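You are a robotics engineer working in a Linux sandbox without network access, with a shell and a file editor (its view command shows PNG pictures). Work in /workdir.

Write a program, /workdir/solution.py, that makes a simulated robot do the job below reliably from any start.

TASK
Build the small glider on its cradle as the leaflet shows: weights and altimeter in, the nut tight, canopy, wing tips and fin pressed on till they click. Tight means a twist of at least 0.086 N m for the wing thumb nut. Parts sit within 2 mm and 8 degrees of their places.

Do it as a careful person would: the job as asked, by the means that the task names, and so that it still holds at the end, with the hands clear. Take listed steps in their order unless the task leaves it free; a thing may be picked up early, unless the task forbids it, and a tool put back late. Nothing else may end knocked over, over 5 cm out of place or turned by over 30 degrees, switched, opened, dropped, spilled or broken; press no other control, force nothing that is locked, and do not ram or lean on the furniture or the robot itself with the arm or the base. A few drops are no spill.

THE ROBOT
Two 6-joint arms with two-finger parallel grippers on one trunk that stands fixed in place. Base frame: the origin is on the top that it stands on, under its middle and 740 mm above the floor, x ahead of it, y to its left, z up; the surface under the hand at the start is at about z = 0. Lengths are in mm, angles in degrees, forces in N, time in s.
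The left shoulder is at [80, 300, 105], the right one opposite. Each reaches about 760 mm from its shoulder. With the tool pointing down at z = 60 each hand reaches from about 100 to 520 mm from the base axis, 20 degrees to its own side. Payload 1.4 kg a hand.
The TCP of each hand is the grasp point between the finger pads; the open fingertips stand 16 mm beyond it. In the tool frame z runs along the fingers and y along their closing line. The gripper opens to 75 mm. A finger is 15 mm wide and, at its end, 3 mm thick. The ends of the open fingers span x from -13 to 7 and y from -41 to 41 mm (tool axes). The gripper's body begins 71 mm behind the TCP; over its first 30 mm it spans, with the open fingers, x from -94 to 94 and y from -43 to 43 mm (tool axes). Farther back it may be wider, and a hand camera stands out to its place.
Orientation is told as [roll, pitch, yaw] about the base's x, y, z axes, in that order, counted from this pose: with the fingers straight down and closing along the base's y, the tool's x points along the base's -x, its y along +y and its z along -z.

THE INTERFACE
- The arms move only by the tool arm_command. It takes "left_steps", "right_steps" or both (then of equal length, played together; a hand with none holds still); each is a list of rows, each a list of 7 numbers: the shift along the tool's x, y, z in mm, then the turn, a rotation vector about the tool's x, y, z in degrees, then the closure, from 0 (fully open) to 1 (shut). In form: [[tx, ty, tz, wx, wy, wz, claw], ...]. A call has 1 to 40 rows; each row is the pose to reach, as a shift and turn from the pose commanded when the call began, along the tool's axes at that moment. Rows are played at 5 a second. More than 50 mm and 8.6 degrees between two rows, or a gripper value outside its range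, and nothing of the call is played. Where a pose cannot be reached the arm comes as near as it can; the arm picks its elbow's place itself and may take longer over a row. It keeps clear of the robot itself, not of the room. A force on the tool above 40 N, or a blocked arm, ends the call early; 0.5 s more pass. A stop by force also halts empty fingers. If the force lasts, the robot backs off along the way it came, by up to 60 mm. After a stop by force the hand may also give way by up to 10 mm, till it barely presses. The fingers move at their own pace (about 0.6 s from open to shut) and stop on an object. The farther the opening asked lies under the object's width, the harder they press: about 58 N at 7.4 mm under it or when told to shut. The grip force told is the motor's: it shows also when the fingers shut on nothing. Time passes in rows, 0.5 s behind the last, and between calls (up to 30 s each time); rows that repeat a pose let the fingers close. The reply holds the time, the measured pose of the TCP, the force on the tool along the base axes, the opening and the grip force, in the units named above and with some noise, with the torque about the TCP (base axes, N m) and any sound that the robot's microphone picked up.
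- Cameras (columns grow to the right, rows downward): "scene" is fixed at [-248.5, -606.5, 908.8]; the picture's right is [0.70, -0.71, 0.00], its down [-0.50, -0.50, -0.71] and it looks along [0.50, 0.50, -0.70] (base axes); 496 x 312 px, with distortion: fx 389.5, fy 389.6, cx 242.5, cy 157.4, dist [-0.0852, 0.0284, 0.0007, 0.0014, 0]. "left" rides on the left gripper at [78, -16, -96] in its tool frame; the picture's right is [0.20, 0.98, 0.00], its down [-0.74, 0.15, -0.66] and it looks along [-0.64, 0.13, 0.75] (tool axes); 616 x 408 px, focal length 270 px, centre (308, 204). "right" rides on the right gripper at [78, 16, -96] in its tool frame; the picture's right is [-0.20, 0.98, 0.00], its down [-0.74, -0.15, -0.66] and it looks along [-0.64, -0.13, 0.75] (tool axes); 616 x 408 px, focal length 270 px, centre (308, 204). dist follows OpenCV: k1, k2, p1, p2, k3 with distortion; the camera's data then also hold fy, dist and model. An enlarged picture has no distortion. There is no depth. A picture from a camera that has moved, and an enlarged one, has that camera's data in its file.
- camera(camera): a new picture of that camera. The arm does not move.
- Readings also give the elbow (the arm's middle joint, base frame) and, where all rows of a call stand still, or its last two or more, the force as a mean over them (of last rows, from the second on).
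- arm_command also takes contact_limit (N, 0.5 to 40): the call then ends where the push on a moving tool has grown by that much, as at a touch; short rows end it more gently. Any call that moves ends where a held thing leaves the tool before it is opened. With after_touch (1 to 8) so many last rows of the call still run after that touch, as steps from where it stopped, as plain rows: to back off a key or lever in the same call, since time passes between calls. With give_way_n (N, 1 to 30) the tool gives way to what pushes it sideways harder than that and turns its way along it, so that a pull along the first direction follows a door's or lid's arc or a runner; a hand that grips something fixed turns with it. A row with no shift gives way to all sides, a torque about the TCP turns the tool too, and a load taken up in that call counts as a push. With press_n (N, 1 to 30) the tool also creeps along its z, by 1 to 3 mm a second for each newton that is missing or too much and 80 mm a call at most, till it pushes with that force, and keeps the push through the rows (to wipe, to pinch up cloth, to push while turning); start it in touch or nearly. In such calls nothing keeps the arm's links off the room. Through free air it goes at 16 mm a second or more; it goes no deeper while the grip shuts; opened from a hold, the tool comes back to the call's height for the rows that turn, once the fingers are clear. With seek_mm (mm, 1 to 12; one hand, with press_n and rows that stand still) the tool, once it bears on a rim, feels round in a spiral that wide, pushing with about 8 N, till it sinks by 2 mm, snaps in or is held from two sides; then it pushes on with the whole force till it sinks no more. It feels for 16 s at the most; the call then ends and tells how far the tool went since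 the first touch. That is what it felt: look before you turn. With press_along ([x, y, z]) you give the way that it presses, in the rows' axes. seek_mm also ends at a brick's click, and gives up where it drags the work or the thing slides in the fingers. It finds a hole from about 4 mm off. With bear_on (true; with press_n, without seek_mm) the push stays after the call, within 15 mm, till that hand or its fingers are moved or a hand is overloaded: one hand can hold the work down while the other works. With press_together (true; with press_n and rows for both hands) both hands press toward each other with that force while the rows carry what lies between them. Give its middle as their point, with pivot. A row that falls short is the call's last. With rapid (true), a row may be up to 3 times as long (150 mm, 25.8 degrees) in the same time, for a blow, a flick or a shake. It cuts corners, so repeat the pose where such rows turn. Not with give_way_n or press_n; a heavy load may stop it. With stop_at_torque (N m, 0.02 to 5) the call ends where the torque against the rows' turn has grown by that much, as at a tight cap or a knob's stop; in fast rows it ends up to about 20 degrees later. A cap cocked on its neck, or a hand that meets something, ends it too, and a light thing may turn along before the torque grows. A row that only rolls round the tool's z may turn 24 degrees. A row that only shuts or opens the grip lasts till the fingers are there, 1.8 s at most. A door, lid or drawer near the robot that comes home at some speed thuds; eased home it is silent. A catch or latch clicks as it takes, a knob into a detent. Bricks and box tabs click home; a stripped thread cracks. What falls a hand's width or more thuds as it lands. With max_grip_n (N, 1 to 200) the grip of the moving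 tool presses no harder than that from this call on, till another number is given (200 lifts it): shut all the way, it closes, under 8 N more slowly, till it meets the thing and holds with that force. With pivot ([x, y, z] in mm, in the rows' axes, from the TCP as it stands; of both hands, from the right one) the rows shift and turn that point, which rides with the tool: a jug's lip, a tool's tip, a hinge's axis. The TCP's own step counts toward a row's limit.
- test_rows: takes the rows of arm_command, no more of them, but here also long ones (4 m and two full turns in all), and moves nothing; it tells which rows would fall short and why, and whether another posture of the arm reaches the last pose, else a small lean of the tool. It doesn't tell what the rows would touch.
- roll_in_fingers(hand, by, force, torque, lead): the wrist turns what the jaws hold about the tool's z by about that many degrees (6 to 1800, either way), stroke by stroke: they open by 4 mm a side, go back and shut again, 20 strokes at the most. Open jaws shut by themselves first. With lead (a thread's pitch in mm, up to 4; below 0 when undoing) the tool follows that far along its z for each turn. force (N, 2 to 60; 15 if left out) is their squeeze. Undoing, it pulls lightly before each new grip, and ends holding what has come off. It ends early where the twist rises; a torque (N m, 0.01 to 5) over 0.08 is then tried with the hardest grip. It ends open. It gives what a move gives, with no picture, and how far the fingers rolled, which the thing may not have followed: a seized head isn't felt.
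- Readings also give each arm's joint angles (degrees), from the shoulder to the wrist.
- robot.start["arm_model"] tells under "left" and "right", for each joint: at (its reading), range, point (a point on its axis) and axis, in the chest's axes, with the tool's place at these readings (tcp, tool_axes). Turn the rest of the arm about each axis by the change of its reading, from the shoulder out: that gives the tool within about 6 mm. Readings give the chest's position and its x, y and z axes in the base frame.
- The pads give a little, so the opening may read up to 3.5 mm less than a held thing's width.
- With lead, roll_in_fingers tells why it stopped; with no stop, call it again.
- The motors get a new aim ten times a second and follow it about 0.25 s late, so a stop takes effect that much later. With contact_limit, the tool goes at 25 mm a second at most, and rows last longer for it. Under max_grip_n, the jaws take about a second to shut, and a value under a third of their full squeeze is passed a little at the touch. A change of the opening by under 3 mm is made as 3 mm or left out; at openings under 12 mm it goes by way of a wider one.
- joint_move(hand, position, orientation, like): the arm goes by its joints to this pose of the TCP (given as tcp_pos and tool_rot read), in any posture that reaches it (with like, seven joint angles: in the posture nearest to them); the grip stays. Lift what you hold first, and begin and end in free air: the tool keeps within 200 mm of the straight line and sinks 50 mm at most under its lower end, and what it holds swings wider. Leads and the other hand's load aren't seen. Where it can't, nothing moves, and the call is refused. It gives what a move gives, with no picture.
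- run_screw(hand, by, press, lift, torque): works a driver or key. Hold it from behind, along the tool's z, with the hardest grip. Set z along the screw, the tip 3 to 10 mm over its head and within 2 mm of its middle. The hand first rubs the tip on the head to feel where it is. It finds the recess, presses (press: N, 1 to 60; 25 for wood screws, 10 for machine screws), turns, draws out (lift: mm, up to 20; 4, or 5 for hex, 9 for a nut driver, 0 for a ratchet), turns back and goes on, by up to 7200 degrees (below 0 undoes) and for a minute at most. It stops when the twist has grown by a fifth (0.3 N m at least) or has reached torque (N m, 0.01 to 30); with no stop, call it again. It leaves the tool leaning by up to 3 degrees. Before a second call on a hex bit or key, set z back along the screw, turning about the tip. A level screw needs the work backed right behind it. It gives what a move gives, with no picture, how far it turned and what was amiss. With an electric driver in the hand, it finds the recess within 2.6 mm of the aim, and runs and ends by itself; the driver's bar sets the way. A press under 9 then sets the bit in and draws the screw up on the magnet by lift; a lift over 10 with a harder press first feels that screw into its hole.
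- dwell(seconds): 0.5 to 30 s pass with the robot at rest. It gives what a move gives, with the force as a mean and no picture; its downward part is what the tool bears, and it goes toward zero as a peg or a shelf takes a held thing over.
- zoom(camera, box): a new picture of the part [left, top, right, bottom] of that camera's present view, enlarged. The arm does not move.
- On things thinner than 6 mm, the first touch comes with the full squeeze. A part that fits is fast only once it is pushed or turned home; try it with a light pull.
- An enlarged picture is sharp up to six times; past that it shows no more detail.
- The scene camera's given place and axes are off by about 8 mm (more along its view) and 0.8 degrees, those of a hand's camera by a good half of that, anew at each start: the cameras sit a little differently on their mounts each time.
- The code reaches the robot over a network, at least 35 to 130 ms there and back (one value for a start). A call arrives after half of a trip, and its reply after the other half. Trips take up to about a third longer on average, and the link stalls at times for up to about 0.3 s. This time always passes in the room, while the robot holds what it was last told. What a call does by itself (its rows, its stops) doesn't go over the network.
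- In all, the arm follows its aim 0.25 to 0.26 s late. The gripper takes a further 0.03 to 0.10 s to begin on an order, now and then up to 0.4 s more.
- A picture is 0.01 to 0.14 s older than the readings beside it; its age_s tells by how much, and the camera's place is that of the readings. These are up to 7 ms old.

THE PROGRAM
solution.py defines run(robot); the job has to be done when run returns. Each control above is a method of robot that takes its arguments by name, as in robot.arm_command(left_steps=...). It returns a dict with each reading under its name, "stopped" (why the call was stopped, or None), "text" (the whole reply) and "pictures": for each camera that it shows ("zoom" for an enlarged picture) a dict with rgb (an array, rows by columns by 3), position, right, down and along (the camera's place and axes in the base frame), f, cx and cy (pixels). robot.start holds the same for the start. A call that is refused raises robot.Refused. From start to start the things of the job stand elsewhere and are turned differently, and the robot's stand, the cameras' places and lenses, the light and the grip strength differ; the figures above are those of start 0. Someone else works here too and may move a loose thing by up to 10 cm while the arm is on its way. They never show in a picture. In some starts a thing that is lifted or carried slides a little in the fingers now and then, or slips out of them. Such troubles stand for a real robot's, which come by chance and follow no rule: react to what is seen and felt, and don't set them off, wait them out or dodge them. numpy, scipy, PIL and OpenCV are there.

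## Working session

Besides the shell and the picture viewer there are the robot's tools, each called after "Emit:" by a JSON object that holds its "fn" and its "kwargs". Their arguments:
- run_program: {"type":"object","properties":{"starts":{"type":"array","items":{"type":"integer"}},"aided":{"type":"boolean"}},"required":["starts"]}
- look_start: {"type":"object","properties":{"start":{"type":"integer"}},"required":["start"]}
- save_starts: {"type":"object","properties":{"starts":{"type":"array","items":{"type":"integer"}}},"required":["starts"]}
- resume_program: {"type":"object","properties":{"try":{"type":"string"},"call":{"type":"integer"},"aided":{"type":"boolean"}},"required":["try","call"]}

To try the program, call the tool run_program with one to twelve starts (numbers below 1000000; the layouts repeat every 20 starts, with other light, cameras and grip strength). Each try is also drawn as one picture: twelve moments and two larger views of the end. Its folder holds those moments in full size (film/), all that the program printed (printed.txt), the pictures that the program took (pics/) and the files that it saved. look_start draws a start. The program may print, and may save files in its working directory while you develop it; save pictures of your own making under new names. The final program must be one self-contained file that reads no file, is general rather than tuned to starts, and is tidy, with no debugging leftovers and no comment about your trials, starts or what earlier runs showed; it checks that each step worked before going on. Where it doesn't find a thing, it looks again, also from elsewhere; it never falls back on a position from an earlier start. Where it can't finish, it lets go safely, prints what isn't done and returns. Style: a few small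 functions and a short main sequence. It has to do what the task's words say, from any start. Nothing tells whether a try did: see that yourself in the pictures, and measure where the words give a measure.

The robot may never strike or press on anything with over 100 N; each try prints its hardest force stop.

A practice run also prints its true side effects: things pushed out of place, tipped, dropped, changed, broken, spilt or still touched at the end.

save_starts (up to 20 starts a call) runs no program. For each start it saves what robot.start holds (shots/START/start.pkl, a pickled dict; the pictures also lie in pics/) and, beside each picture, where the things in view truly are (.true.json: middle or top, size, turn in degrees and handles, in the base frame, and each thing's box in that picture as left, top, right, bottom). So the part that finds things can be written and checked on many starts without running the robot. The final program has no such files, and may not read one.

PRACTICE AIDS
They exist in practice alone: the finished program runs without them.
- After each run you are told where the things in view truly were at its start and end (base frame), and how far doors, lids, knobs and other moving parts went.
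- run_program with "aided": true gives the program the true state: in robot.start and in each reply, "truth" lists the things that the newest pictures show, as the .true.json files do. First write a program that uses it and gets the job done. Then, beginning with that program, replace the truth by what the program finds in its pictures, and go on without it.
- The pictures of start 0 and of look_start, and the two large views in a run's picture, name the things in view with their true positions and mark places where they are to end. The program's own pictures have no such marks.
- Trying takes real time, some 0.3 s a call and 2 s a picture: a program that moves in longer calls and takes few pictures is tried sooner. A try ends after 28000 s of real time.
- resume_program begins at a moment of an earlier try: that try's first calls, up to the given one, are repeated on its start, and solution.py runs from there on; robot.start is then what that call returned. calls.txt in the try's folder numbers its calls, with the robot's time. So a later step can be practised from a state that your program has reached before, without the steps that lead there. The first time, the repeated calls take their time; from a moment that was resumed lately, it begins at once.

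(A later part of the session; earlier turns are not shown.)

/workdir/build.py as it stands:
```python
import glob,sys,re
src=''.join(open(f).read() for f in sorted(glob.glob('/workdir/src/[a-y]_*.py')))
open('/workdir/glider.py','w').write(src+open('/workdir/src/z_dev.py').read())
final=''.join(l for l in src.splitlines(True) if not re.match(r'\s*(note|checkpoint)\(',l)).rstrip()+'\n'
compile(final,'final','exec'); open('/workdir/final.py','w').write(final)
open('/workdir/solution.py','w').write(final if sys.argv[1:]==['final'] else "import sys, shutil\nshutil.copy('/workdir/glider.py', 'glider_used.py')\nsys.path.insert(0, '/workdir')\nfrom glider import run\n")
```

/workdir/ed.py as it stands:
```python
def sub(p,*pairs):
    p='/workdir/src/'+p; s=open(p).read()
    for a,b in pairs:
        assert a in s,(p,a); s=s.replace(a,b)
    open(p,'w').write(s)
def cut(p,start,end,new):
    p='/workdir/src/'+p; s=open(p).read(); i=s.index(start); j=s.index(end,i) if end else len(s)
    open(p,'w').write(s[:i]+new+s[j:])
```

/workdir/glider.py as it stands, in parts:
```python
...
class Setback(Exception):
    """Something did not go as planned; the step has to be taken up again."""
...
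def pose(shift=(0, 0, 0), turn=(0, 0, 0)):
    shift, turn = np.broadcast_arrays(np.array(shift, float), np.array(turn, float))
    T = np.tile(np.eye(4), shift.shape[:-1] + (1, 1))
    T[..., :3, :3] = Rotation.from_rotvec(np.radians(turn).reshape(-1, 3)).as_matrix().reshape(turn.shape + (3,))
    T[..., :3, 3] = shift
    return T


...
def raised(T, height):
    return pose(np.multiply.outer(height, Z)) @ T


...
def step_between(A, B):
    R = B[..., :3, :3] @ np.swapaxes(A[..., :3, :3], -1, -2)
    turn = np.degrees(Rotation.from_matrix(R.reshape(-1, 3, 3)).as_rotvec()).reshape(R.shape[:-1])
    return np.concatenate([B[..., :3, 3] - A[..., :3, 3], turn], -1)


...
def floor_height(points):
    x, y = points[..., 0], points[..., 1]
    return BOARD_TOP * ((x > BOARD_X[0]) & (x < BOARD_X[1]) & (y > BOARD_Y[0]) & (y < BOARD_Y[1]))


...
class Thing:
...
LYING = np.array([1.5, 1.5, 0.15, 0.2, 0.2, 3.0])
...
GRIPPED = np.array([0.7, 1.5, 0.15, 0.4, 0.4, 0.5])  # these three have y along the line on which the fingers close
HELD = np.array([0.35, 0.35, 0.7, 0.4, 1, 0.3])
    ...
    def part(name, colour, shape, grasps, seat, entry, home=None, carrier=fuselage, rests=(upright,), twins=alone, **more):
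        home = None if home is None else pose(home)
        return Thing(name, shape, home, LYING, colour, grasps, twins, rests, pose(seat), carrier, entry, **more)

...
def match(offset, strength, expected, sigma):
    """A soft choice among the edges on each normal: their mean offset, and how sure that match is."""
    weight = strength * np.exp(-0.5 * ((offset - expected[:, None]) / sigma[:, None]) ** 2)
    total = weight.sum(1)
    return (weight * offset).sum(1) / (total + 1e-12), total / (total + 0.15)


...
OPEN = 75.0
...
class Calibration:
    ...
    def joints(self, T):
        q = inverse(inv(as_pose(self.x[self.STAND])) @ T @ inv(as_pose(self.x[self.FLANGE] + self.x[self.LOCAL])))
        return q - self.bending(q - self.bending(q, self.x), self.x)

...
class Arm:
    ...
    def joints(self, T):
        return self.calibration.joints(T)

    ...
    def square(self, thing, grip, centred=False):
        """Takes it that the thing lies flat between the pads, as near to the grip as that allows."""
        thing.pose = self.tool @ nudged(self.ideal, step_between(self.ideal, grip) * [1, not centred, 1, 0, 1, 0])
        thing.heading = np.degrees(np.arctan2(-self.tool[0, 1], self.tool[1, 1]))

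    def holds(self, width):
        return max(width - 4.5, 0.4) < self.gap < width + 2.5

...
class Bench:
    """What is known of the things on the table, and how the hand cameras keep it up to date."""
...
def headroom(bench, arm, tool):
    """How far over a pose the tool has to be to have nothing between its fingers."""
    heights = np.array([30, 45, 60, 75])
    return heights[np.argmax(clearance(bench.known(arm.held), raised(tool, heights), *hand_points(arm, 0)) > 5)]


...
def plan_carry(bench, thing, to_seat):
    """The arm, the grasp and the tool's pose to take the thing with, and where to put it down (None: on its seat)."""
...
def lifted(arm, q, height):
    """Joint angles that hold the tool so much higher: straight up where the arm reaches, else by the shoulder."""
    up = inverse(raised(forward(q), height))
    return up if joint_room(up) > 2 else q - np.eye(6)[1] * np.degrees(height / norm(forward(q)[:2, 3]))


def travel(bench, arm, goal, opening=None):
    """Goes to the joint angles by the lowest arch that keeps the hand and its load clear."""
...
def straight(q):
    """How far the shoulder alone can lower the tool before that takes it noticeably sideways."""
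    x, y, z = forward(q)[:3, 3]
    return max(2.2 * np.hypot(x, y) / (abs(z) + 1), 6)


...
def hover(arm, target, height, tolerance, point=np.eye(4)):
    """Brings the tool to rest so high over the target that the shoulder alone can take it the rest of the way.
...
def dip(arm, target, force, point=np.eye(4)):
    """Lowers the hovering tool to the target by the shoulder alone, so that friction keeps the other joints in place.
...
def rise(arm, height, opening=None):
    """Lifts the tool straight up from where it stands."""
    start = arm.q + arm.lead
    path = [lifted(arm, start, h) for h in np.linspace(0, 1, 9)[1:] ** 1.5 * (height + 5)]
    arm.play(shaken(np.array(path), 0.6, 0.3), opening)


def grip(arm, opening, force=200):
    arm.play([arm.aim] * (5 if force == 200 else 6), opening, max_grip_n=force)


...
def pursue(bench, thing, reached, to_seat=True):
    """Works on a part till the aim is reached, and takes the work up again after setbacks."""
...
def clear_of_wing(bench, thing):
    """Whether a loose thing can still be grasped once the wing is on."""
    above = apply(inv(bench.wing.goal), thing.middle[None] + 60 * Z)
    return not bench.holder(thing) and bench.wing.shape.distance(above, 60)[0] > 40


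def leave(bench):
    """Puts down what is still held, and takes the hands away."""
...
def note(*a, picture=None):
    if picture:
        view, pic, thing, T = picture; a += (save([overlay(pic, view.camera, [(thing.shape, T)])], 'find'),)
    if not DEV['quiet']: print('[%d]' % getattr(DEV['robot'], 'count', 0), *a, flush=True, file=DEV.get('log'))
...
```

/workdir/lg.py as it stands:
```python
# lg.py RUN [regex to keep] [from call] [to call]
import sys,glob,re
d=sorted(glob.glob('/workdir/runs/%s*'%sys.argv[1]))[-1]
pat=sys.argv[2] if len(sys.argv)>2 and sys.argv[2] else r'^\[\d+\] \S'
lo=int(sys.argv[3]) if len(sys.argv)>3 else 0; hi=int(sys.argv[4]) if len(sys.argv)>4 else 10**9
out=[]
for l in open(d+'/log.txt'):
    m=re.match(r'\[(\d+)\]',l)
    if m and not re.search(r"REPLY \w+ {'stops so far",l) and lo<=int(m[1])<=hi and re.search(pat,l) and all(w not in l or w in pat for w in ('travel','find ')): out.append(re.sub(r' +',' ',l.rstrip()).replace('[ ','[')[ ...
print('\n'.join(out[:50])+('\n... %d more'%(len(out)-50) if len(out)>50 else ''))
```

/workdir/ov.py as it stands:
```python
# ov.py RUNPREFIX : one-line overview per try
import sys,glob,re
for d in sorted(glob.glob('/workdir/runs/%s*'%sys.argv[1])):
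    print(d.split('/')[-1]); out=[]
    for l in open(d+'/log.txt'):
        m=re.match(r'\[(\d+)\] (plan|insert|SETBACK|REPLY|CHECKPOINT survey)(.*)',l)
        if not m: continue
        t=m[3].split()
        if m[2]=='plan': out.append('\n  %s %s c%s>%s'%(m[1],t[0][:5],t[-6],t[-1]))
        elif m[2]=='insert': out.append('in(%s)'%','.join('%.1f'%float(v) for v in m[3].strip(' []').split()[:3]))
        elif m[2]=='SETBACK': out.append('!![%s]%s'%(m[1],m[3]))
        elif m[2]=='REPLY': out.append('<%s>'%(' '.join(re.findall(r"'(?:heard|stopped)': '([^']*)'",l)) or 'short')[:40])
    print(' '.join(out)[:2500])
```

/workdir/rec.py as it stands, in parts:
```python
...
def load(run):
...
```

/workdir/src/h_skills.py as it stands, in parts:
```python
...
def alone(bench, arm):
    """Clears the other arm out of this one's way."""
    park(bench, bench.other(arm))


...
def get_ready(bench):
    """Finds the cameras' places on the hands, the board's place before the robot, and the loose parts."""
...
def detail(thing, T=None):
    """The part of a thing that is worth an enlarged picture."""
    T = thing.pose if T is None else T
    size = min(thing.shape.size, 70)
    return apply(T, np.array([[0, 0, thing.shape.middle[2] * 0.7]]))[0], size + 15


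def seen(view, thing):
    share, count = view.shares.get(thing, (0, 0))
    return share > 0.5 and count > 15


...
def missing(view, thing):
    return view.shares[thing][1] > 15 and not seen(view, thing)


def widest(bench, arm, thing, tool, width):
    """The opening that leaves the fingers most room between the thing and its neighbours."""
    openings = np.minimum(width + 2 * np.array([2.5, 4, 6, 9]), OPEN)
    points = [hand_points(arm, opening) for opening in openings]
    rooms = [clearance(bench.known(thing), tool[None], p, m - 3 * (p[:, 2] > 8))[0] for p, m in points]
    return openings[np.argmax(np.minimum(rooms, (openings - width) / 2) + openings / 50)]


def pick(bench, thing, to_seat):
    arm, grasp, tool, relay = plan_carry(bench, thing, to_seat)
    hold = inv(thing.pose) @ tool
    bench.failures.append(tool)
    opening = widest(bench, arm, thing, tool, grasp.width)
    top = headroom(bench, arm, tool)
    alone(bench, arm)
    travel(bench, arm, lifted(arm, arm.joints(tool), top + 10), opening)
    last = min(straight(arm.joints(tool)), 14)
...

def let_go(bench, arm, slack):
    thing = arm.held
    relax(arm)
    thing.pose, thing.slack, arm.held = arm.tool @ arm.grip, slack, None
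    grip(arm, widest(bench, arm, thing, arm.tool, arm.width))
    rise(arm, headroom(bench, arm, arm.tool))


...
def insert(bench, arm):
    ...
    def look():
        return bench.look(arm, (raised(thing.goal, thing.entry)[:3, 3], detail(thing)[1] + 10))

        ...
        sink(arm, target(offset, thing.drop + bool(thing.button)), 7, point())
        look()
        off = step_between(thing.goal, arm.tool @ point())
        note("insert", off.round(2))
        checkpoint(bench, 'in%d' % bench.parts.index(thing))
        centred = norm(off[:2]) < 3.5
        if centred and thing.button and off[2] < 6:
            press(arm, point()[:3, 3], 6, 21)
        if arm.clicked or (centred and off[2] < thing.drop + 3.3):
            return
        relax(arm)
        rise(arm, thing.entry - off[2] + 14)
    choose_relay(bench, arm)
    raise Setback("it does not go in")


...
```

```bash
cd /workdir; python ov.py 047 | grep -E "start|!!|in\(.*in\(" | cut -c1-400; python lg.py 047_start38 'plan|insert|second|seat|grip \[|SETB' 680 1100 | cut -c1-140
```

```text
047_start32
  264 nut c5.8>1 !![268] nut it is not where it was 
047_start35
  42 front c0.3>0 <stopped in row 9 (right hand): the held > !![59] front weight stopped in row 9 (right hand): the held thing left the tool; the commanded pose is now the measured one 
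  291 wing c2.8>0 !![305] wing the fingers met something 
047_start36
  323 nut c1.1>0 !![327] nut it is not where it was 
047_start38
  182 canop c0.2>0 in(-2.7,-0.4,5.2) in(0.7,0.4,1.0) <snap> 
  670 tailp c4.0>0 in(0.5,0.1,7.1) in(-0.2,-0.3,9.8) in(-0.1,1.2,7.3) in(0.5,0.3,7.1) in(0.4,0.3,7.0) in(0.0,0.6,7.5) !![917] tailplane it does not go in 
  939 tailp c4.0>0 in(-0.1,-0.2,6.9) in(-0.1,-0.4,7.0) in(0.1,-0.3,6.8) in(-0.2,-0.6,7.0) in(0.6,0.4,5.5) 
[694] grip [-3.52 -0.15 -4.48 0.21 -0.58 -0.13] True -5.6
[695] seat [(np.float64(1.3), 0), (np.float64(1.3), 3), (np.float64(1.3), 6), (np.float64(1.5), 9)]
[711] look #117 r trust 0.90 [0.2 0.6 -0.3 0. 0.1 0.3] tailp:0.99/370 grip [0. -0.1 -0.3 0.2 0.1 0.3]
[718] look #118 r trust 0.87 [0.5 -0.6 -0.5 0.1 0.1 -0. ] tailp:0.98/361 grip [-0. -0. 0. 0.1 -0.1 -0.2]
[723] look #119 r trust 0.86 [0.7 -0.9 0.6 -0. -0.1 -0.1] tailp:0.99/362 grip [0. 0. -0. -0. 0. 0.]
[732] look #120 r trust 0.86 [-0.4 0.1 -0.4 -0. 0.1 0. ] tailp:0.98/361 grip [0. 0. -0. 0. -0. -0.]
[748] look #121 r trust 0.84 [0.9 -0.4 2.9 0.3 -0.1 -0.1] tailp:0.94/341 grip [-0. 0. 0.1 0. -0.1 -0.2]
[748] insert [0.52 0.1 7.14 0.58 0.03 -0.24]
[753] look #122 r trust 0.74 [-0.9 -0.2 -3.5 -0.4 0.2 -0. ] fusel:0.52/273 tailp:0.97/364 grip [-0.1 -0. 0.1 -0.1 0.1 0.2]
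[756] second opinion -0.2 6 [0.97 0.98 1. 0.21] #124
[759] look #125 r trust 0.86 [-0.1 -0.1 0.2 0. -0. -0. ] tailp:0.97/357 grip [-0. -0. 0.1 0. 0. -0. ]
[765] look #126 r trust 0.86 [-0.1 0.3 0.6 -0. -0. 0. ] tailp:1.00/363 grip [0.1 -0.1 -0.2 0. 0.1 0.2]
[773] look #127 r trust 0.87 [0.4 -0.1 0.2 0.1 0. -0. ] tailp:0.99/361 grip [0. 0. -0. 0. -0.1 -0.1]
[785] look #128 r trust 0.86 [0.5 0. 2.7 0.3 -0.1 -0. ] tailp:0.93/354 grip [0. 0. -0. -0. -0.1 -0.1]
[785] insert [-0.25 -0.3 9.85 1.1 -0.29 0.03]
[790] look #129 r trust 0.89 [-0.2 -0.7 -2.2 -0.3 0.1 -0.1] tailp:1.00/369 grip [0. -0.1 -0. -0. 0.1 0.2]
[797] look #130 r trust 0.88 [-0.2 0.5 -0.5 -0.1 0. 0.1] tailp:0.97/362 grip [-0.1 0. 0.2 -0. -0. -0.1]
[806] look #131 r trust 0.88 [-0.2 0.4 0.5 0. 0. -0. ] tailp:0.99/363 grip [0.1 -0. -0.1 0. -0. 0. ]
[817] look #132 r trust 0.85 [0.1 -0.2 1.7 0.1 -0.1 -0. ] tailp:0.93/346 grip [0. 0. 0.1 0.1 -0.1 -0.3]
[817] insert [-0.14 1.23 7.29 0.42 -0.42 0.37]
[822] look #133 r trust 0.88 [0.2 -0.7 -2. -0.1 0.1 -0. ] tailp:0.99/366 grip [0. -0.1 -0.1 -0.1 0.2 0.4]
[829] look #134 r trust 0.88 [0. -0.1 -0.3 0. 0.1 0.1] tailp:0.98/362 grip [-0.1 0. 0. 0. -0.1 -0.1]
[838] look #135 r trust 0.87 [-0.1 -0.1 0.3 -0.1 -0. 0.1] tailp:0.96/363 grip [0.1 0. -0.1 0. -0. -0.1]
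[844] look #136 r trust 0.88 [-0.2 0.4 0. 0. -0. 0. ] tailp:0.99/363 grip [-0. -0. 0. 0. 0.1 0.1]
[860] look #137 r trust 0.85 [0.9 -0.2 2.8 0.4 -0.2 -0.1] tailp:0.93/342 grip [0. 0.1 0. 0. -0.1 -0.2]
[860] insert [0.53 0.33 7.08 0.81 -0.15 -0.07]
[865] look #138 r trust 0.73 [-0.7 -0.5 -3.3 -0.4 0.2 0.1] fusel:0.49/271 tailp:0.98/363 grip [-0.1 0. 0.1 -0. 0.1 0.1]
[871] look #139 r trust 0.87 [0.2 0.2 0.3 0. -0. -0.1] tailp:0.98/360 grip [0.1 -0.1 -0.1 -0. -0. 0.1]
[875] look #140 r trust 0.86 [0.2 -0.1 0.3 0. -0. 0. ] tailp:0.98/360 grip [0. -0. -0. 0. 0. 0.]
[884] look #141 r trust 0.85 [0.5 -0.2 2.6 0.3 -0.2 -0.1] tailp:0.92/343 grip [0. 0.1 0. -0. -0.1 -0.2]
[884] insert [0.43 0.3 7.03 0.48 0.08 -0.15]
[889] look #142 r trust 0.75 [-0.8 -0. -3.3 -0.4 0.2 0.1] fusel:0.54/264 tailp:0.98/363 grip [-0.1 -0. 0.2 0. 0.1 0.1]
[895] look #143 r trust 0.88 [-0. 0.1 0.5 0. -0. 0.1] tailp:0.99/363 grip [0. -0.1 -0. 0. 0.1 0.2]
[904] look #144 r trust 0.88 [-0.1 0. 0.2 0.1 0. -0. ] tailp:0.99/363 grip [0.1 -0. -0.1 0.1 -0.1 -0.1]
[915] look #145 r trust 0.85 [0.4 0.6 2.8 0.3 -0.2 0.1] tailp:0.92/343 grip [-0. 0. 0. -0. -0.1 -0.1]
[915] insert [0.04 0.63 7.55 0.37 -0.72 0.25]
[917] SETBACK tailplane it does not go in
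[927] look #146 r trust 0.91 [0.2 -1.2 -2.4 -0.1 0.1 -0.2] tailp:0.99/130 grip [-0.1 0.2 0.1 -0.4 -0. 0.1]
[939] plan tailplane 4.0 0.5 2.6 1.0 0.9 0
[959] grip [-2.25 0. -3.85 1.19 -0.4 -0.73] True -4.3
[960] seat [(np.float64(1.3), 0), (np.float64(1.2), 3), (np.float64(1.3), 6), (np.float64(1.4), 9)]
[973] look #152 r trust 0.91 [0.4 0.5 -0.3 -0. 0. 0.3] tailp:1.00/379 grip [-0.1 -0.2 -0. 0.3 0.1 0.2]
[980] look #153 r trust 0.88 [0.5 -0.7 -0.6 -0. 0. -0.1] tailp:0.98/368 grip [0. 0. -0.1 0.1 -0.2 -0.1]
[984] look #154 r trust 0.86 [0.4 -0.5 0.2 0. -0. -0.1] tailp:0.98/370 grip [0. 0. -0. -0. -0. 0.]
[992] look #155 r trust 0.86 [0.2 -0.6 -0.3 -0. 0. -0.1] tailp:0.99/370 grip [-0. -0. 0.1 0. 0. 0. ]
[1002] look #156 r trust 0.86 [0.5 0.3 2.5 0.3 -0.1 -0.1] tailp:0.92/336 grip [0. 0. -0. -0. -0.1 -0.1]
[1002] insert [-0.14 -0.19 6.92 0.3 -0.4 0.2 ]
[1007] look #157 r trust 0.88 [-0.7 0.3 -2.7 -0.3 0.2 0. ] tailp:0.99/372 grip [-0. 0. -0. -0. 0.2 0.2]
[1010] second opinion -0.2 6 [1. 1. 1. 0.22] #159
[1013] look #160 r trust 0.88 [0.1 -0. -0.2 -0. 0. 0. ] tailp:1.00/373 grip [-0.1 -0. 0.1 -0. 0. 0.1]
... 16 more
```

```bash
cd /workdir && for d in runs/04[2-7]*; do [ -f $d/log.txt ] && echo -n "$(basename $d): " && awk '/plan tailplane/{f=1} /plan fin/{f=0} f&&/\] grip \[/{printf "g%s ", $NF} f&&/\] insert/{gsub(/[\[\]]/," "); printf "in%.1f ", $5} f&&/SETBACK/{printf "!! "} END{print ""}' $d/log.txt; done; python lg.py 047_start35 '.' 291 330 | cut -c1-150
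```

```text
042_start37: 
042_start42: 
042_start46: g-3.9 in6.1 
042_start65: 
043_start34: g-2.8 in2.5 
043_start57: g-1.9 g1.8 !! g1.8 !! g1.2 in4.7 
043_start62: 
043_start85: g-2.5 g1.8 in2.2 
044_start23: g-3.5 in4.8 
044_start28: g-4.1 g1.3 in1.4 
044_start39: g-2.1 in4.1 
044_start82: g-1.6 in2.2 
046_start27: g-2.5 in4.4 
046_start29: g-1.1 in2.7 
046_start31: g-1.0 in2.7 
046_start90: g-3.3 in3.9 
047_start32: g-2.6 in4.1 
047_start35: g-1.3 in2.5 
047_start36: g-3.3 in1.9 
047_start38: g-5.6 in7.1 in9.8 in7.3 in7.1 in7.0 in7.5 !! g-4.3 in6.9 in7.0 in6.8 in7.0 in5.5 
[291] look #61 r trust 0.97 [-0.3 0.8 -0.2 -0. -0. 0.2]
[291] CHECKPOINT p6_1x
[291] plan wing 2.8 1.6 0.0 1.2 0.7 0
[296] look #62 r trust 0.97 [0.7 2.4 -0.9 -0. -0.3 0.3]
[296] hover 0 [-0.65 -4.14 -0.02 0.09 0.73 -0.43] above 21.3 lead [0.04 0. 0.18 -0.18 -0. 0.02]
[297] hover 1 [0.9 -0.73 -0.01 -0. -0.07 0.02] above 3.8 lead [0.02 0.29 -0.01 -0.12 -0.01 -0.01]
[300] look #63 r trust 0.97 [0. -0.3 -0. -0.1 -0. -0.1]
[300] hover 0 [1.59 -0.55 -0.02 -0.18 -0.87 0.11] above 9.8 lead [0.02 0. -0.01 -0.12 -0.01 -0.01]
[301] hover 1 [-1.01 -0. -0.01 0.01 0.1 0.01] above 5.1 lead [0.01 0.18 0.11 -0.14 -0. -0.03]
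[302] hover 2 [0.13 0.09 -0.01 -0.07 -0. 0.02] above 2.6 lead [0.02 0.18 0.1 -0.14 0.02 -0.02]
[302] dip above 16.6 [-1.8 0.9 -16.6 0.7 2. 0. ] [0.9 -0.2 0.3] [0.04 0.47 0.1 -0.15 0.06 -0. ]
[303] dip above 6.7 [-1.2 -0.2 -6.7 0.2 0.9 -0.1] [-0.5 0.5 0.9] [-0.03 0.9 0.04 -0.02 0.1 0.01]
[304] dip above 1.5 [-0.3 0. -1.5 -0. 0.3 -0.1] [-0.7 -0.7 0.7] [0.04 0.97 -0.01 0.01 0.14 0.09]
[305] dip above -4.3 [1.1 -0.8 4.3 -0.4 -0.7 -0.1] [-2.5 0.6 -0.1] [0. 0.31 0.27 -0.41 0.12 0.06]
[305] SETBACK wing the fingers met something
[315] look #64 r trust 0.90 [0.9 -1.8 0.6 0. -0.1 -0.5]
[315] plan wing 2.9 0.8 0.0 2.0 0.7 0
[319] look #65 r trust 0.97 [0.1 -1.1 0.1 0. -0. 0.1]
[319] hover 0 [2.22 2.11 -0.01 -0.73 -3.96 0.47] above 26.1 lead [0. 0. 0. 0. 0. 0.]
[320] hover 1 [-0.22 -0.55 -0. -0.11 -0.17 -0.03] above -4.1 lead [-0.02 -0.32 0.17 -0.15 0.03 -0.01]
[321] hover 2 [-0.68 -0.65 -0. -0.05 0.43 -0.13] above -4.1 lead [-0.04 -0.41 -0.06 0.11 0.08 0.03]
[322] hover 3 [1.49 -0. -0. 0.04 -0.29 0.07] above -2.4 lead [-0.04 -0.41 -0.12 0.03 0.05 -0. ]
[325] look #66 r trust 0.98 [0.1 1. -0.3 0.1 0.1 0.2]
[325] hover 0 [2.15 -1.41 -0. -0.08 -1.01 -0.16] above 3.3 lead [-0.04 0. -0.12 0.03 0.05 -0. ]
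[326] hover 1 [0.15 0.14 -0. 0.15 -0.09 0.14] above 0.2 lead [-0.06 0. -0.08 -0.01 -0.02 -0.08]
[326] dip above 14.2 [-1.6 0.4 -14.2 0.4 1.7 0.1] [1.1 -0.5 -0.1] [-0.08 -0.08 -0.02 -0.07 -0.11 -0.19]
[327] dip above 3.0 [1.2 0.9 -3. 0.1 -0.1 0.3] [-4.1 1.3 -1.3] [0.05 0.37 0.13 -0.52 -0.1 -0.17]
[328] dip above 2.5 [-0.2 0.8 -2.5 0.1 0.2 0.3] [-0.3 -0.6 1. ] [0.03 0.77 0.09 -0.14 -0.03 -0.18]
[329] dip above 2.0 [-0.3 0.9 -2. 0.1 0.3 0.3] [-0.2 0. 0.8] [0.05 1.08 -0.09 0.1 -0.01 -0.17]
[330] dip above -3.3 [0.9 1.2 3.3 -0. -0.6 0.2] [-2.8 0.3 0.1] [0.11 0.51 0.15 -0.23 -0.01 -0.1 ]
```

```bash
cd /workdir && cat > t.py <<'EOF'
from glider import *
import glob,re,rec
for d in sorted(glob.glob('runs/0[234]*')):
    if not os.path.exists(d+'/log.txt'): continue
    L=open(d+'/log.txt').read().split('\n')
    for i,l in enumerate(L):
        if 'REPLY' in l and 'left the tool' in l:
            n=int(re.match(r'\[(\d+)',l)[1]); part=[x for x in L[:i] if '] plan ' in x]
            try:
                R=rec.load(d[5:]); name,kw,r=R[n]; side='left' if 'left_steps' in kw else 'right'
                p=[x for x in L[:i] if '] grip [' in x]
                print(d[5:],n,part[-1][:22] if part else '', 'since grip',p[-1][:6] if p else '',re.search(r'row \d+',l)[0],len(kw[side+'_steps']),r[side+'_tcp_pos'],r.get('heard'))
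            except Exception as e: print(d,n,e)
EOF
python t.py; grep -l "slide?" runs/04*/log.txt | wc -l; grep -h "slide?" runs/04[3-7]*/log.txt | awk '$4>$3+0.15' | cut -c1-100 | head -20
```

```text
runs/027_start0 477 list index out of range
042_start65 364 [343] plan wing 2.3 0. since grip [362]  row 5 18 [482.8, -194.0, 103.5] None
047_start35 59 [42] plan front weight since grip [58] g row 9 9 [221.7, 65.4, 64.1] None
4
```

```bash
cd /workdir && python lg.py 046_start27 'hover|dip|sink|insert|press|look|second' 192 240 | cut -c1-150;  python lg.py 044_start28 'dip|sink|insert' 228 275 | cut -c1-150
```

```text
[192] hover 2 [-0.49 1.29 -0. 0.5 0.26 -0.05] above -4.1 lead [-0. -0.38 0.16 -0.22 0.01 0.12]
[193] hover 3 [0.48 -0.57 -0.01 -0.16 -0.04 0.32] above -0.5 lead [0.02 -0.38 0.17 -0.28 0.03 0.01]
[196] look #47 l trust 0.94 [-1.3 -0.6 -0.3 0.1 -0. -0.2] canop:0.85/119 grip [0. 0. 0. 0. -0.2 -0.1]
[196] hover 0 [1.82 0.15 -0.01 -0.35 0.13 0.56] above -0.9 lead [0.02 0. 0.17 -0.28 0.03 0.01]
[197] hover 1 [0.18 0.3 -0.01 0.07 0.18 0.08] above -2.6 lead [0.06 0. 0.1 -0.2 0.08 0.02]
[200] look #48 l trust 0.94 [-0.5 0.2 -0. 0. 0.1 -0.1] canop:0.84/118 grip [0. -0. 0. -0. -0.1 0. ]
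[200] hover 0 [0.77 0.15 -0.01 0.09 0.15 0.21] above -2.7 lead [0.06 0. 0.1 -0.2 0.08 0.02]
[201] hover 1 [-0.06 -0.59 -0. 0.21 0.11 0.1 ] above -3.6 lead [0.04 -0.05 -0.12 -0.02 0.07 -0.04]
[204] look #49 l trust 0.94 [0.7 -0. 0. -0.1 -0. -0. ] canop:0.85/118 grip [-0. 0. -0. 0. 0.1 -0. ]
[204] hover 0 [-0.77 -0.55 -0. 0.25 0.08 0.09] above -3.5 lead [0.04 0. -0.12 -0.02 0.07 -0.04]
[205] hover 1 [0.63 -1.23 -0.01 -0.25 -0.1 -0.15] above -2.0 lead [0.04 0. -0.15 -0.12 0.09 0.02]
[206] hover 2 [-0.48 1.09 -0.01 0.14 0.19 0.01] above -2.0 lead [0.07 0. -0.12 -0.05 0.13 0.04]
[207] hover 3 [0.54 -0.48 -0.01 -0.11 -0.14 -0.13] above -1.6 lead [0.06 0. -0.12 -0.12 0.1 0.1 ]
[207] dip above 8.4 [0.5 -0.2 -8.4 0.6 0.3 -0.1] [0.2 -0.4 -0.8] [0.06 -0.21 -0.12 -0.22 0.07 0.18]
[208] dip above 3.8 [0.5 0.2 -3.8 0.1 -0. 0. ] [-0.1 1.1 -0.5] [0.1 0.72 -0.13 -0.07 0.04 0.07]
[209] dip above 2.7 [0. 0.4 -2.7 0.2 -0. -0.1] [0.3 0.5 0.4] [0.03 1.17 -0.37 0.25 -0. 0.1 ]
[210] dip above -2.6 [-0. -0.3 2.6 -0.7 -0.4 -0.1] [-1.1 1.4 -0.7] [0.04 0.55 -0.18 0.04 0.09 0.09]
[210] sink above 15.4 push 0.0 [2. -0.3 -15.4 -0.7 -0.4 -0.1] [-1.1 1.4 -0.7] [0.04 0.55 -0.18 0.04 0.09 0.09]
[211] sink above 8.2 push 0.0 [0.2 1.5 -8.2 -0.2 -0.1 0.2] [1.7 -1.6 0.8] [0.23 -0.21 0.62 -0.51 0.14 0.07]
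[212] sink above 5.5 push 0.0 [1.5 1.9 -5.5 0.4 -0.7 0.3] [1.8 -0.9 4.8] [0.01 0.14 1.03 -1.05 -0.72 -0.21]
[213] sink above 5.0 push 0.0 [2.1 2.1 -5. 0.6 -0.8 0.1] [0.4 -0.8 4.1] [0. 0.35 0.84 -0.96 -0.88 -0.01]
[214] sink above 5.2 push 2.5 [1.2 1.2 -5.2 0.5 -0.7 -0.3] [1. -0.9 4.3] [-0.16 1.03 0.87 -0.78 -1.17 0.25]
[215] sink above 4.3 push 5.0 [2.5 1.1 -4.3 0.4 -0.7 0.1] [0.4 -0.7 7.4] [0.01 1.71 1.03 -0.73 -1.53 0.05]
[218] look #50 l trust 0.95 [-0.1 -0.4 1.1 -0.3 0. 0.1] canop:0.85/109 grip [-0. -0.1 0. -0. 0.4 0.1]
[218] insert [-3.4 -2.36 5.61 -0.61 0.94 -0.1 ]
[223] look #51 l trust 0.93 [-0.1 0.5 -0.6 0.2 -0.1 0. ] canop:0.95/91 grip [0. 0. 0. 0. -0.2 -0.1]
[226] look #52 l trust 0.94 [0. -0. -0. -0. -0. -0.] canop:0.94/91 grip [-0. 0. -0. 0. -0. -0.]
[226] hover 0 [-0.3 1.94 -0.03 -1.16 -2.54 -0.04] above 13.9 lead [0.06 0. -0.12 -0.12 0.1 0.1 ]
[227] hover 1 [-0.11 -0.35 -0. 0.11 -0.24 -0.15] above -3.6 lead [-0. -0.19 -0.16 -0.11 -0. 0.09]
[230] look #53 l trust 0.94 [0.7 0.4 -0.4 0.1 0.1 0.1] canop:0.87/116 grip [0. 0. 0. 0. -0.2 -0.1]
[230] hover 0 [-0.65 -0.74 -0. 0.11 -0.1 -0.29] above -4.1 lead [-0. 0. -0.16 -0.11 -0. 0.09]
[231] hover 1 [-0.3 0.87 -0. 0.24 0.16 -0.05] above -3.7 lead [0.01 -0.17 -0.21 0.02 0.01 0.13]
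[232] hover 2 [0.16 -1.62 -0.01 -0.08 0.03 0.01] above -3.4 lead [-0.02 -0.24 -0.4 0.06 0.03 0.09]
[233] hover 3 [-0.3 -0.19 -0.01 -0.09 -0.11 0.05] above -0.3 lead [-0.05 -0.24 -0.31 -0.02 0.01 0.04]
[236] look #54 l trust 0.94 [-0.8 -0.4 0.1 -0. -0. 0. ] canop:0.84/117 grip [0. 0. 0. 0. -0. -0.]
[236] hover 0 [0.5 0.18 -0.01 -0.11 -0.05 0. ] above -0.3 lead [-0.05 0. -0.31 -0.02 0.01 0.04]
[236] dip above 9.7 [0.4 0.6 -9.7 0.8 0.5 0. ] [0.4 -0.4 -0.3] [-0.09 -0.41 -0.17 -0.14 -0.03 -0.03]
[237] dip above 5.0 [1. 0.7 -5. 0.3 0.2 0.1] [-0.4 0.2 0. ] [0.01 1. -0.37 0.07 -0.03 0.03]
[238] dip above -0.8 [0.7 -0.1 0.8 -0.5 -0.2 -0. ] [-1.2 1.6 -0.4] [-0.06 0.77 -0.49 0.12 0.02 0.04]
[238] sink above 17.2 push 0.0 [2.7 -0.1 -17.2 -0.5 -0.2 -0. ] [-1.2 1.6 -0.4] [-0.06 0.77 -0.49 0.12 0.02 0.04]
[239] sink above 12.2 push 0.0 [-0. 2.2 -12.2 0.1 0.1 0.1] [1.5 -2.4 0.7] [0.14 0.01 0.6 -0.48 0.09 0.1 ]
[240] sink above 7.0 push 0.0 [-1. 2.4 -7. 0.2 0.3 0.1] [0.3 -1.2 1.3] [0.09 0.07 0.5 -0.25 0.21 0.12]
[255] dip above 9.7 [-0.2 0.5 -9.7 0.6 0.6 -0. ] [0.3 0.1 -0.3] [-0.01 -0.34 0.2 -0.34 0.11 0.05]
[256] dip above 3.4 [-0.2 -0.1 -3.4 -0.1 -0. 0. ] [-0.6 1.1 -0.1] [-0.03 0.74 0.06 -0.2 0.15 -0.01]
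[257] dip above -0.4 [0.6 0.2 0.4 -0.6 -0.4 0.1] [-1.4 1.2 0.1] [0.09 0.58 0.03 -0.16 0.13 0.04]
[257] sink above 17.6 push 0.0 [2.6 0.2 -17.6 -0.6 -0.4 0.1] [-1.4 1.2 0.1] [0.09 0.58 0.03 -0.16 0.13 0.04]
[258] sink above 9.4 push 0.0 [0.3 0.5 -9.4 -0.4 -0.1 0.1] [-0.9 -0.3 -0.3] [0.13 -0.13 0.3 -0.37 0.23 0.07]
[259] sink above 5.4 push 0.0 [0.8 1.7 -5.4 0.3 -0.5 0. ] [2.1 -3. 4.5] [-0.07 0.06 0.91 -0.93 -0.55 -0.03]
[260] sink above 4.9 push 0.0 [2. 2. -4.9 0.6 -0.8 -0.1] [1.1 -0.9 4.9] [-0.11 0.23 1.05 -1.24 -0.97 0.04]
[261] sink above 5.0 push 2.5 [1.7 1.6 -5. 0.5 -0.4 -0.2] [-0.6 0.3 3.9] [-0.03 1.11 0.76 -0.81 -0.96 0.21]
[262] sink above 4.1 push 5.0 [2.8 1.7 -4.1 0.4 -0.8 -0.1] [0.2 0.1 5.7] [-0.02 1.52 1.27 -1.23 -1.51 0.16]
[263] sink above 3.7 push 7.5 [2.3 1.2 -3.7 0.3 -0.8 -0.1] [-0.6 0.3 9.9] [-0.09 2.1 1.89 -1.73 -1.83 0.1 ]
[266] insert [-3.55 -2.32 5.32 -0.41 0.9 -0.08]
```

```bash
cd /workdir && cat > e.py <<'EOF'
from ed import *
cut('h_skills.py','def pick(','def let_go','''def reach_for(bench, arm, thing, hold):
    """Brings the open fingers from above to their pose in the thing's frame, going by the hand's camera."""
    def close_in(height, tolerance):
        if missing(bench.look(arm, detail(thing)), thing):
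            raise Setback("it is not where it was")
        hover(arm, raised(thing.pose @ hold, height), last, tolerance)

    last = min(straight(arm.joints(thing.pose @ hold)), 14)
    deeper = min(thing.deeper, abs(thing.pose[2, 3] - floor_height(thing.middle)) + 1)
    close_in(headroom(bench, arm, thing.pose @ hold) - 10 - last, 2.0)
    for _ in range(3):
        close_in(-deeper, 1.0)
        above = dip(arm, raised(thing.pose @ hold, -deeper), 7) - deeper
        if above > 2.6:
            raise Setback("the fingers met something")
        if above > -3.5 - deeper / 2:
            break


def pick(bench, thing, to_seat):
    arm, grasp, tool, relay = plan_carry(bench, thing, to_seat)
    hold = inv(thing.pose) @ tool
    bench.failures.append(tool)
    alone(bench, arm)
    travel(bench, arm, lifted(arm, arm.joints(tool), headroom(bench, arm, tool) + 10), widest(bench, arm, thing, tool, grasp.width))
    reach_for(bench, arm, thing, hold)
    grip(arm, 0)
    note("gap", arm.gap, grasp.width)
    if not arm.holds(grasp.width):
        raise Setback("the fingers did not close on it")
    arm.ideal, thing.slack = inv(hold), GRIPPED
    arm.square(thing, inv(arm.tool) @ thing.pose, centred=True)
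    view = bench.look(arm, detail(thing))
    arm.anchor = arm.grip = arm.mount @ inv(view.camera) @ thing.pose
    note("grip", step_between(inv(hold), arm.grip), seen(view, thing), (inv(arm.grip) - hold)[2, 3].round(1))
    if not -4 - thing.deeper < (inv(arm.grip) - hold)[2, 3] < 2.8:
        thing.slack = LYING
        raise Setback("it is gripped at the wrong height")
    arm.held, arm.width, arm.origin, arm.relay, thing.slack = thing, grasp.width, thing.pose, relay, HELD
    bench.failures.pop()
    bench.sounds.clear()
    rise(arm, 30)


''')
sub('h_skills.py',("off[2] < thing.drop + 3.3)","off[2] < thing.drop + 3.3 + 0.75 * thing.deeper)"))
EOF
python e.py && python build.py && cat > exp.py <<'EOF'
# every part slips out once in its first carry
_rng = np.random.default_rng(); _drops = {}; _play = Arm.play
def play(self, path, opening=None, **options):
    t = self.held
    if t is not None and _drops.setdefault(t.name, int(_rng.integers(7, 20))) > 0 and opening is None:
        left = _drops[t.name]; _drops[t.name] -= len(path)
        if left <= len(path) and len(path) > 7 and left < len(path) - 2:
            _play(self, path[:left])
            note('DROP', t.name, (self.tool @ self.grip)[:3, 3].round(0)); gap = self.gap
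            try: _play(self, [self.aim] * 2, min(gap + 10, OPEN))
            except Setback: pass
            _play(self, [self.aim] * 5, 0)
            raise Setback('slipped out')
        if _drops[t.name] <= 0 and left >= len(path) - 2: _drops[t.name] = 3 if len(path) == 9 else 0
    _play(self, path, opening, **options)
Arm.play = play
def _run(robot):
    bench = Bench(robot); get_ready(bench)
    for thing in bench.parts:
        try:
            if thing is bench.wing: pursue(bench, bench.nut, lambda: clear_of_wing(bench, bench.nut), to_seat=False)
            pursue(bench, thing, lambda: thing.done)
        except Impasse as e:
            print('FAILED', e); note('FAILED', e); leave(bench)
            for a in bench.arms:
                if a.held: a.held.pose = None; a.held = None; grip(a, OPEN)
            if thing is bench.wing: break
    leave(bench); print([t.name for t in bench.parts if not t.done])
EOF
python -c "import glider"
```

```text
(no output)
```

Emit:
{"fn": "run_program", "kwargs": {"starts": [27,29]}}

```text
start 27: the program ran to its end; ended at 3101 s after 1974 calls; force stops 0; side effects: none; picture: runs/048_start27/film.png
truly, at the start (base frame, mm): altimeter middle [322.0, 161.0, 22.0], turned -23.0 degrees; yellow wing middle [443.0, -315.0, 29.0], turned -90.0 degrees; black wing washer middle [228.0, -160.0, 22.0], turned -90.0 degrees; tailplane middle [423.0, 170.0, 25.0], turned -90.0 degrees; teal canopy middle [270.0, 161.0, 20.0], turned 159.0 degrees; wing thumb nut middle [172.0, -90.0, 16.0], turned -125.0 degrees; green wing tip middle [298.0, 322.0, 38.0], turned -90.0 degrees; red wing tip middle [298.0, -437.0, 38.0], turned -90.0 degrees; orange fin middle [231.0, -320.0, 53.0], turned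 -90.0 degrees; small glider leaflet middle [589.0, 265.0, 142.0], turned -90.0 degrees; white fuselage middle [363.0, -50.0, 65.0], turned -90.0 degrees; glider rigging board middle [423.0, -20.0, 37.0], turned -90.0 degrees; orange t-shirt middle [522.0, -640.0, 35.0], its own corners (two of the hem, then the upper outer ends) [[441.0, -635.0, 2.0], [517.0, -617.0, 1.0], [538.0, -738.0, 1.0], [461.0, -567.0, 3.0]], the middle of its top edge [614.0, -693.0, 2.0], 17% lying open; red terry cloth middle [277.0, -647.0, 20.0], its own corners [[267.0, -621.0, 3.0], [381.0, -622.0, 3.0], [390.0, -650.0, 3.0], [195.0, -580.0, 3.0]], 26% lying open
truly, at the end (base frame, mm): altimeter middle [329.0, 159.0, 15.0], turned -132.0 degrees; yellow wing middle [518.0, -189.0, 54.0], turned -41.0 degrees; black wing washer middle [522.0, -184.0, 59.0], turned -133.0 degrees; tailplane middle [517.0, -50.0, 11.0], turned -90.0 degrees; teal canopy middle [469.0, -244.0, 38.0], turned -41.0 degrees; wing thumb nut middle [522.0, -185.0, 68.0], turned -122.0 degrees; green wing tip middle [359.0, -52.0, 72.0], turned -41.0 degrees; red wing tip middle [616.0, -324.0, 13.0], turned 9.0 degrees; orange fin middle [290.0, -327.0, 33.0], turned -96.0 degrees; white fuselage middle [544.0, -159.0, 40.0], turned -42.0 degrees; red terry cloth middle [277.0, -647.0, 20.0], its own corners [[267.0, -621.0, 3.0], [381.0, -622.0, 3.0], [390.0, -650.0, 3.0], [195.0, -580.0, 3.0]], 26% lying open; small glider leaflet middle [592.0, 265.0, 142.0], turned -89.0 degrees; glider rigging board middle [423.0, -20.0, 37.0], turned -90.0 degrees; orange t-shirt middle [522.0, -640.0, 35.0], its own corners (two of the hem, then the upper outer ends) [[441.0, -635.0, 2.0], [517.0, -617.0, 1.0],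 [538.0, -738.0, 1.0], [461.0, -567.0, 3.0]], the middle of its top edge [614.0, -693.0, 2.0], 17% lying open
front weight: slipped out
front weight: it cannot be placed as it is held
front weight: it cannot be placed as it is held
rear weight: slipped out
altimeter: slipped out
altimeter: there is no way to grasp it
altimeter: there is no way to grasp it
altimeter: there is no way to grasp it
altimeter: there is no way to grasp it
altimeter: there is no way to grasp it
altimeter: there is no way to grasp it
altimeter: there is no way to grasp it
FAILED giving up on the altimeter
canopy: slipped out
canopy: the hand meets something
wing: slipped out
washer: slipped out
nut: it is not where it was
nut: slipped out
green wing tip: slipped out
red wing tip: slipped out
tailplane: slipped out
tailplane: the arm cannot reach there
tailplane: it cannot be placed as it is held
tailplane: the hand meets something
tailplane: it is not where it was
tailplane: it is not where it was
tailplane: there is no way to grasp it
tailplane: there is no way to grasp it
FAILED giving up on the tailplane
fin: slipped out
FAILED the fin is not to be found
['altimeter', 'tailplane', 'fin']
real 4025 s, cpu 287 s

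start 29: the program ran to its end; ended at 6669 s after 4723 calls; force stops 0; side effects: none; picture: runs/048_start29/film.png
truly, at the start (base frame, mm): altimeter middle [378.0, -48.0, 22.0], turned -110.0 degrees; yellow wing middle [493.0, -365.0, 29.0], turned -90.0 degrees; black wing washer middle [278.0, -210.0, 22.0], turned -90.0 degrees; tailplane middle [473.0, 120.0, 25.0], turned -90.0 degrees; teal canopy middle [315.0, 60.0, 20.0], turned 135.0 degrees; wing thumb nut middle [432.0, -184.0, 16.0], turned 93.0 degrees; green wing tip middle [348.0, 272.0, 38.0], turned -90.0 degrees; red wing tip middle [348.0, -487.0, 38.0], turned -90.0 degrees; orange fin middle [281.0, -370.0, 53.0], turned -90.0 degrees; white fuselage middle [413.0, -100.0, 65.0], turned -90.0 degrees; small glider leaflet middle [639.0, 215.0, 142.0], turned -90.0 degrees; glider rigging board middle [473.0, -70.0, 37.0], turned -90.0 degrees; red terry cloth middle [327.0, -697.0, 20.0], its own corners [[317.0, -671.0, 3.0], [431.0, -672.0, 3.0], [440.0, -700.0, 3.0], [245.0, -630.0, 3.0]], 26% lying open; orange t-shirt middle [572.0, -690.0, 35.0], its own corners (two of the hem, then the upper outer ends) [[491.0, -685.0, 2.0], [567.0, -667.0, 1.0], [588.0, -788.0, 1.0], [511.0, -617.0, 3.0]], the middle of its top edge [664.0, -743.0, 2.0], 17% lying open
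truly, at the end (base frame, mm): yellow wing middle [374.0, -100.0, 80.0], turned -90.0 degrees; black wing washer middle [380.0, -100.0, 84.0], turned -118.0 degrees; tailplane middle [569.0, -99.0, 63.0], turned -90.0 degrees; teal canopy middle [301.0, -100.0, 63.0], turned -90.0 degrees; wing thumb nut middle [380.0, -99.0, 93.0], turned -76.0 degrees; green wing tip middle [374.0, 110.0, 97.0], turned -90.0 degrees; red wing tip middle [374.0, -310.0, 97.0], turned -91.0 degrees; orange fin middle [571.0, -99.0, 98.0], turned -90.0 degrees; white fuselage middle [414.0, -100.0, 65.0], turned -90.0 degrees; red terry cloth middle [327.0, -697.0, 20.0], its own corners [[317.0, -671.0, 3.0], [431.0, -672.0, 3.0], [440.0, -700.0, 3.0], [245.0, -630.0, 3.0]], 26% lying open; glider rigging board middle [473.0, -70.0, 37.0], turned -90.0 degrees; small glider leaflet middle [639.0, 215.0, 142.0], turned -90.0 degrees
front weight: slipped out
rear weight: slipped out
altimeter: slipped out
canopy: slipped out
canopy: it does not go in
nut: slipped out
wing: slipped out
washer: slipped out
washer: it is not where it was
washer: it is not where it was
washer: it is not where it was
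washer: it is not where it was
washer: the fingers met something
washer: the fingers met something
nut: it does not get tight
nut: it does not get tight
nut: it does not get tight
nut: it does not get tight
nut: it does not get tight
nut: it does not get tight
nut: it does not get tight
nut: it does not get tight
FAILED giving up on the nut
green wing tip: slipped out
red wing tip: slipped out
tailplane: slipped out
fin: slipped out
['nut']
real 10905 s, cpu 222 s
```

```bash
cd /workdir; mv exp.py exp_drop.py; python lg.py 048_start29 'DROP|SETB|stroke|plan' | cut -c1-130 | head -48
```

```text
[45] plan front weight 1.0 0.1 0.4 0.6 0.3 0
[61] DROP front weight [-179. 282. 57.]
[63] SETBACK front weight slipped out
[78] plan front weight 1.0 0.1 0.4 0.6 0.3 0
[131] plan rear weight 0.9 0.1 0.4 0.4 0.3 0
[153] DROP rear weight [-196. 237. 38.]
[155] SETBACK rear weight slipped out
[169] plan rear weight 0.6 0.0 0.2 0.4 0.3 0
[208] plan altimeter 1.6 1.0 0.2 0.4 0.4 0
[228] DROP altimeter [-45. 43. 80.]
[230] SETBACK altimeter slipped out
[244] plan altimeter 4.9 1.4 2.6 0.9 0.4 0
[294] plan canopy 4.7 0.4 2.6 1.7 0.0 0
[314] DROP canopy [-99. 159. 85.]
[316] SETBACK canopy slipped out
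[331] plan canopy 5.1 0.5 2.6 1.9 0.0 0
[564] SETBACK canopy it does not go in
[585] plan canopy 5.3 0.8 2.6 1.9 0.0 0
[641] plan nut 6.1 0.6 0.0 0.6 0.0 1
[659] DROP nut [2. -40. 145.]
[661] SETBACK nut slipped out
[673] plan nut 6.6 0.7 0.4 0.7 0.0 1
[710] plan wing 2.5 1.1 0.2 1.2 0.8 0
[730] DROP wing [82. -261. 75.]
[732] SETBACK wing slipped out
[750] plan wing 2.6 1.2 0.2 1.3 0.8 0
[803] plan washer 3.0 2.0 0.2 0.8 0.8 0
[819] DROP washer [-72. -51. 113.]
[821] SETBACK washer slipped out
[930] plan washer 8.6 6.7 1.0 0.9 0.7 0
[935] SETBACK washer it is not where it was
[967] plan washer 11.3 8.9 1.4 1.0 0.7 0
[971] SETBACK washer it is not where it was
[1077] plan washer 3.5 2.0 0.6 0.8 0.7 0
[1081] SETBACK washer it is not where it was
[1208] plan washer 6.7 4.1 1.4 1.1 0.8 0
[1212] SETBACK washer it is not where it was
[1303] plan washer 15.0 12.4 1.4 1.2 0.9 0
[1320] SETBACK washer the fingers met something
[1330] plan washer 16.9 14.4 1.4 1.0 0.7 0
[1347] SETBACK washer the fingers met something
[1357] plan washer 11.8 7.7 1.4 2.7 0.7 0
[1405] plan nut 1.2 1.0 0.2 0.0 0.0 0
[1462] plan nut 3.8 0.8 2.6 0.5 0.0 0
[1528] plan nut 2.1 0.9 1.0 0.2 0.0 0
[1581] plan nut 3.3 0.3 2.6 0.5 0.0 0
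[1651] plan nut 0.7 0.5 0.2 0.0 0.0 0
[1704] stroke right 31 [[35. 23. 80. 79. 84. -105.]
```

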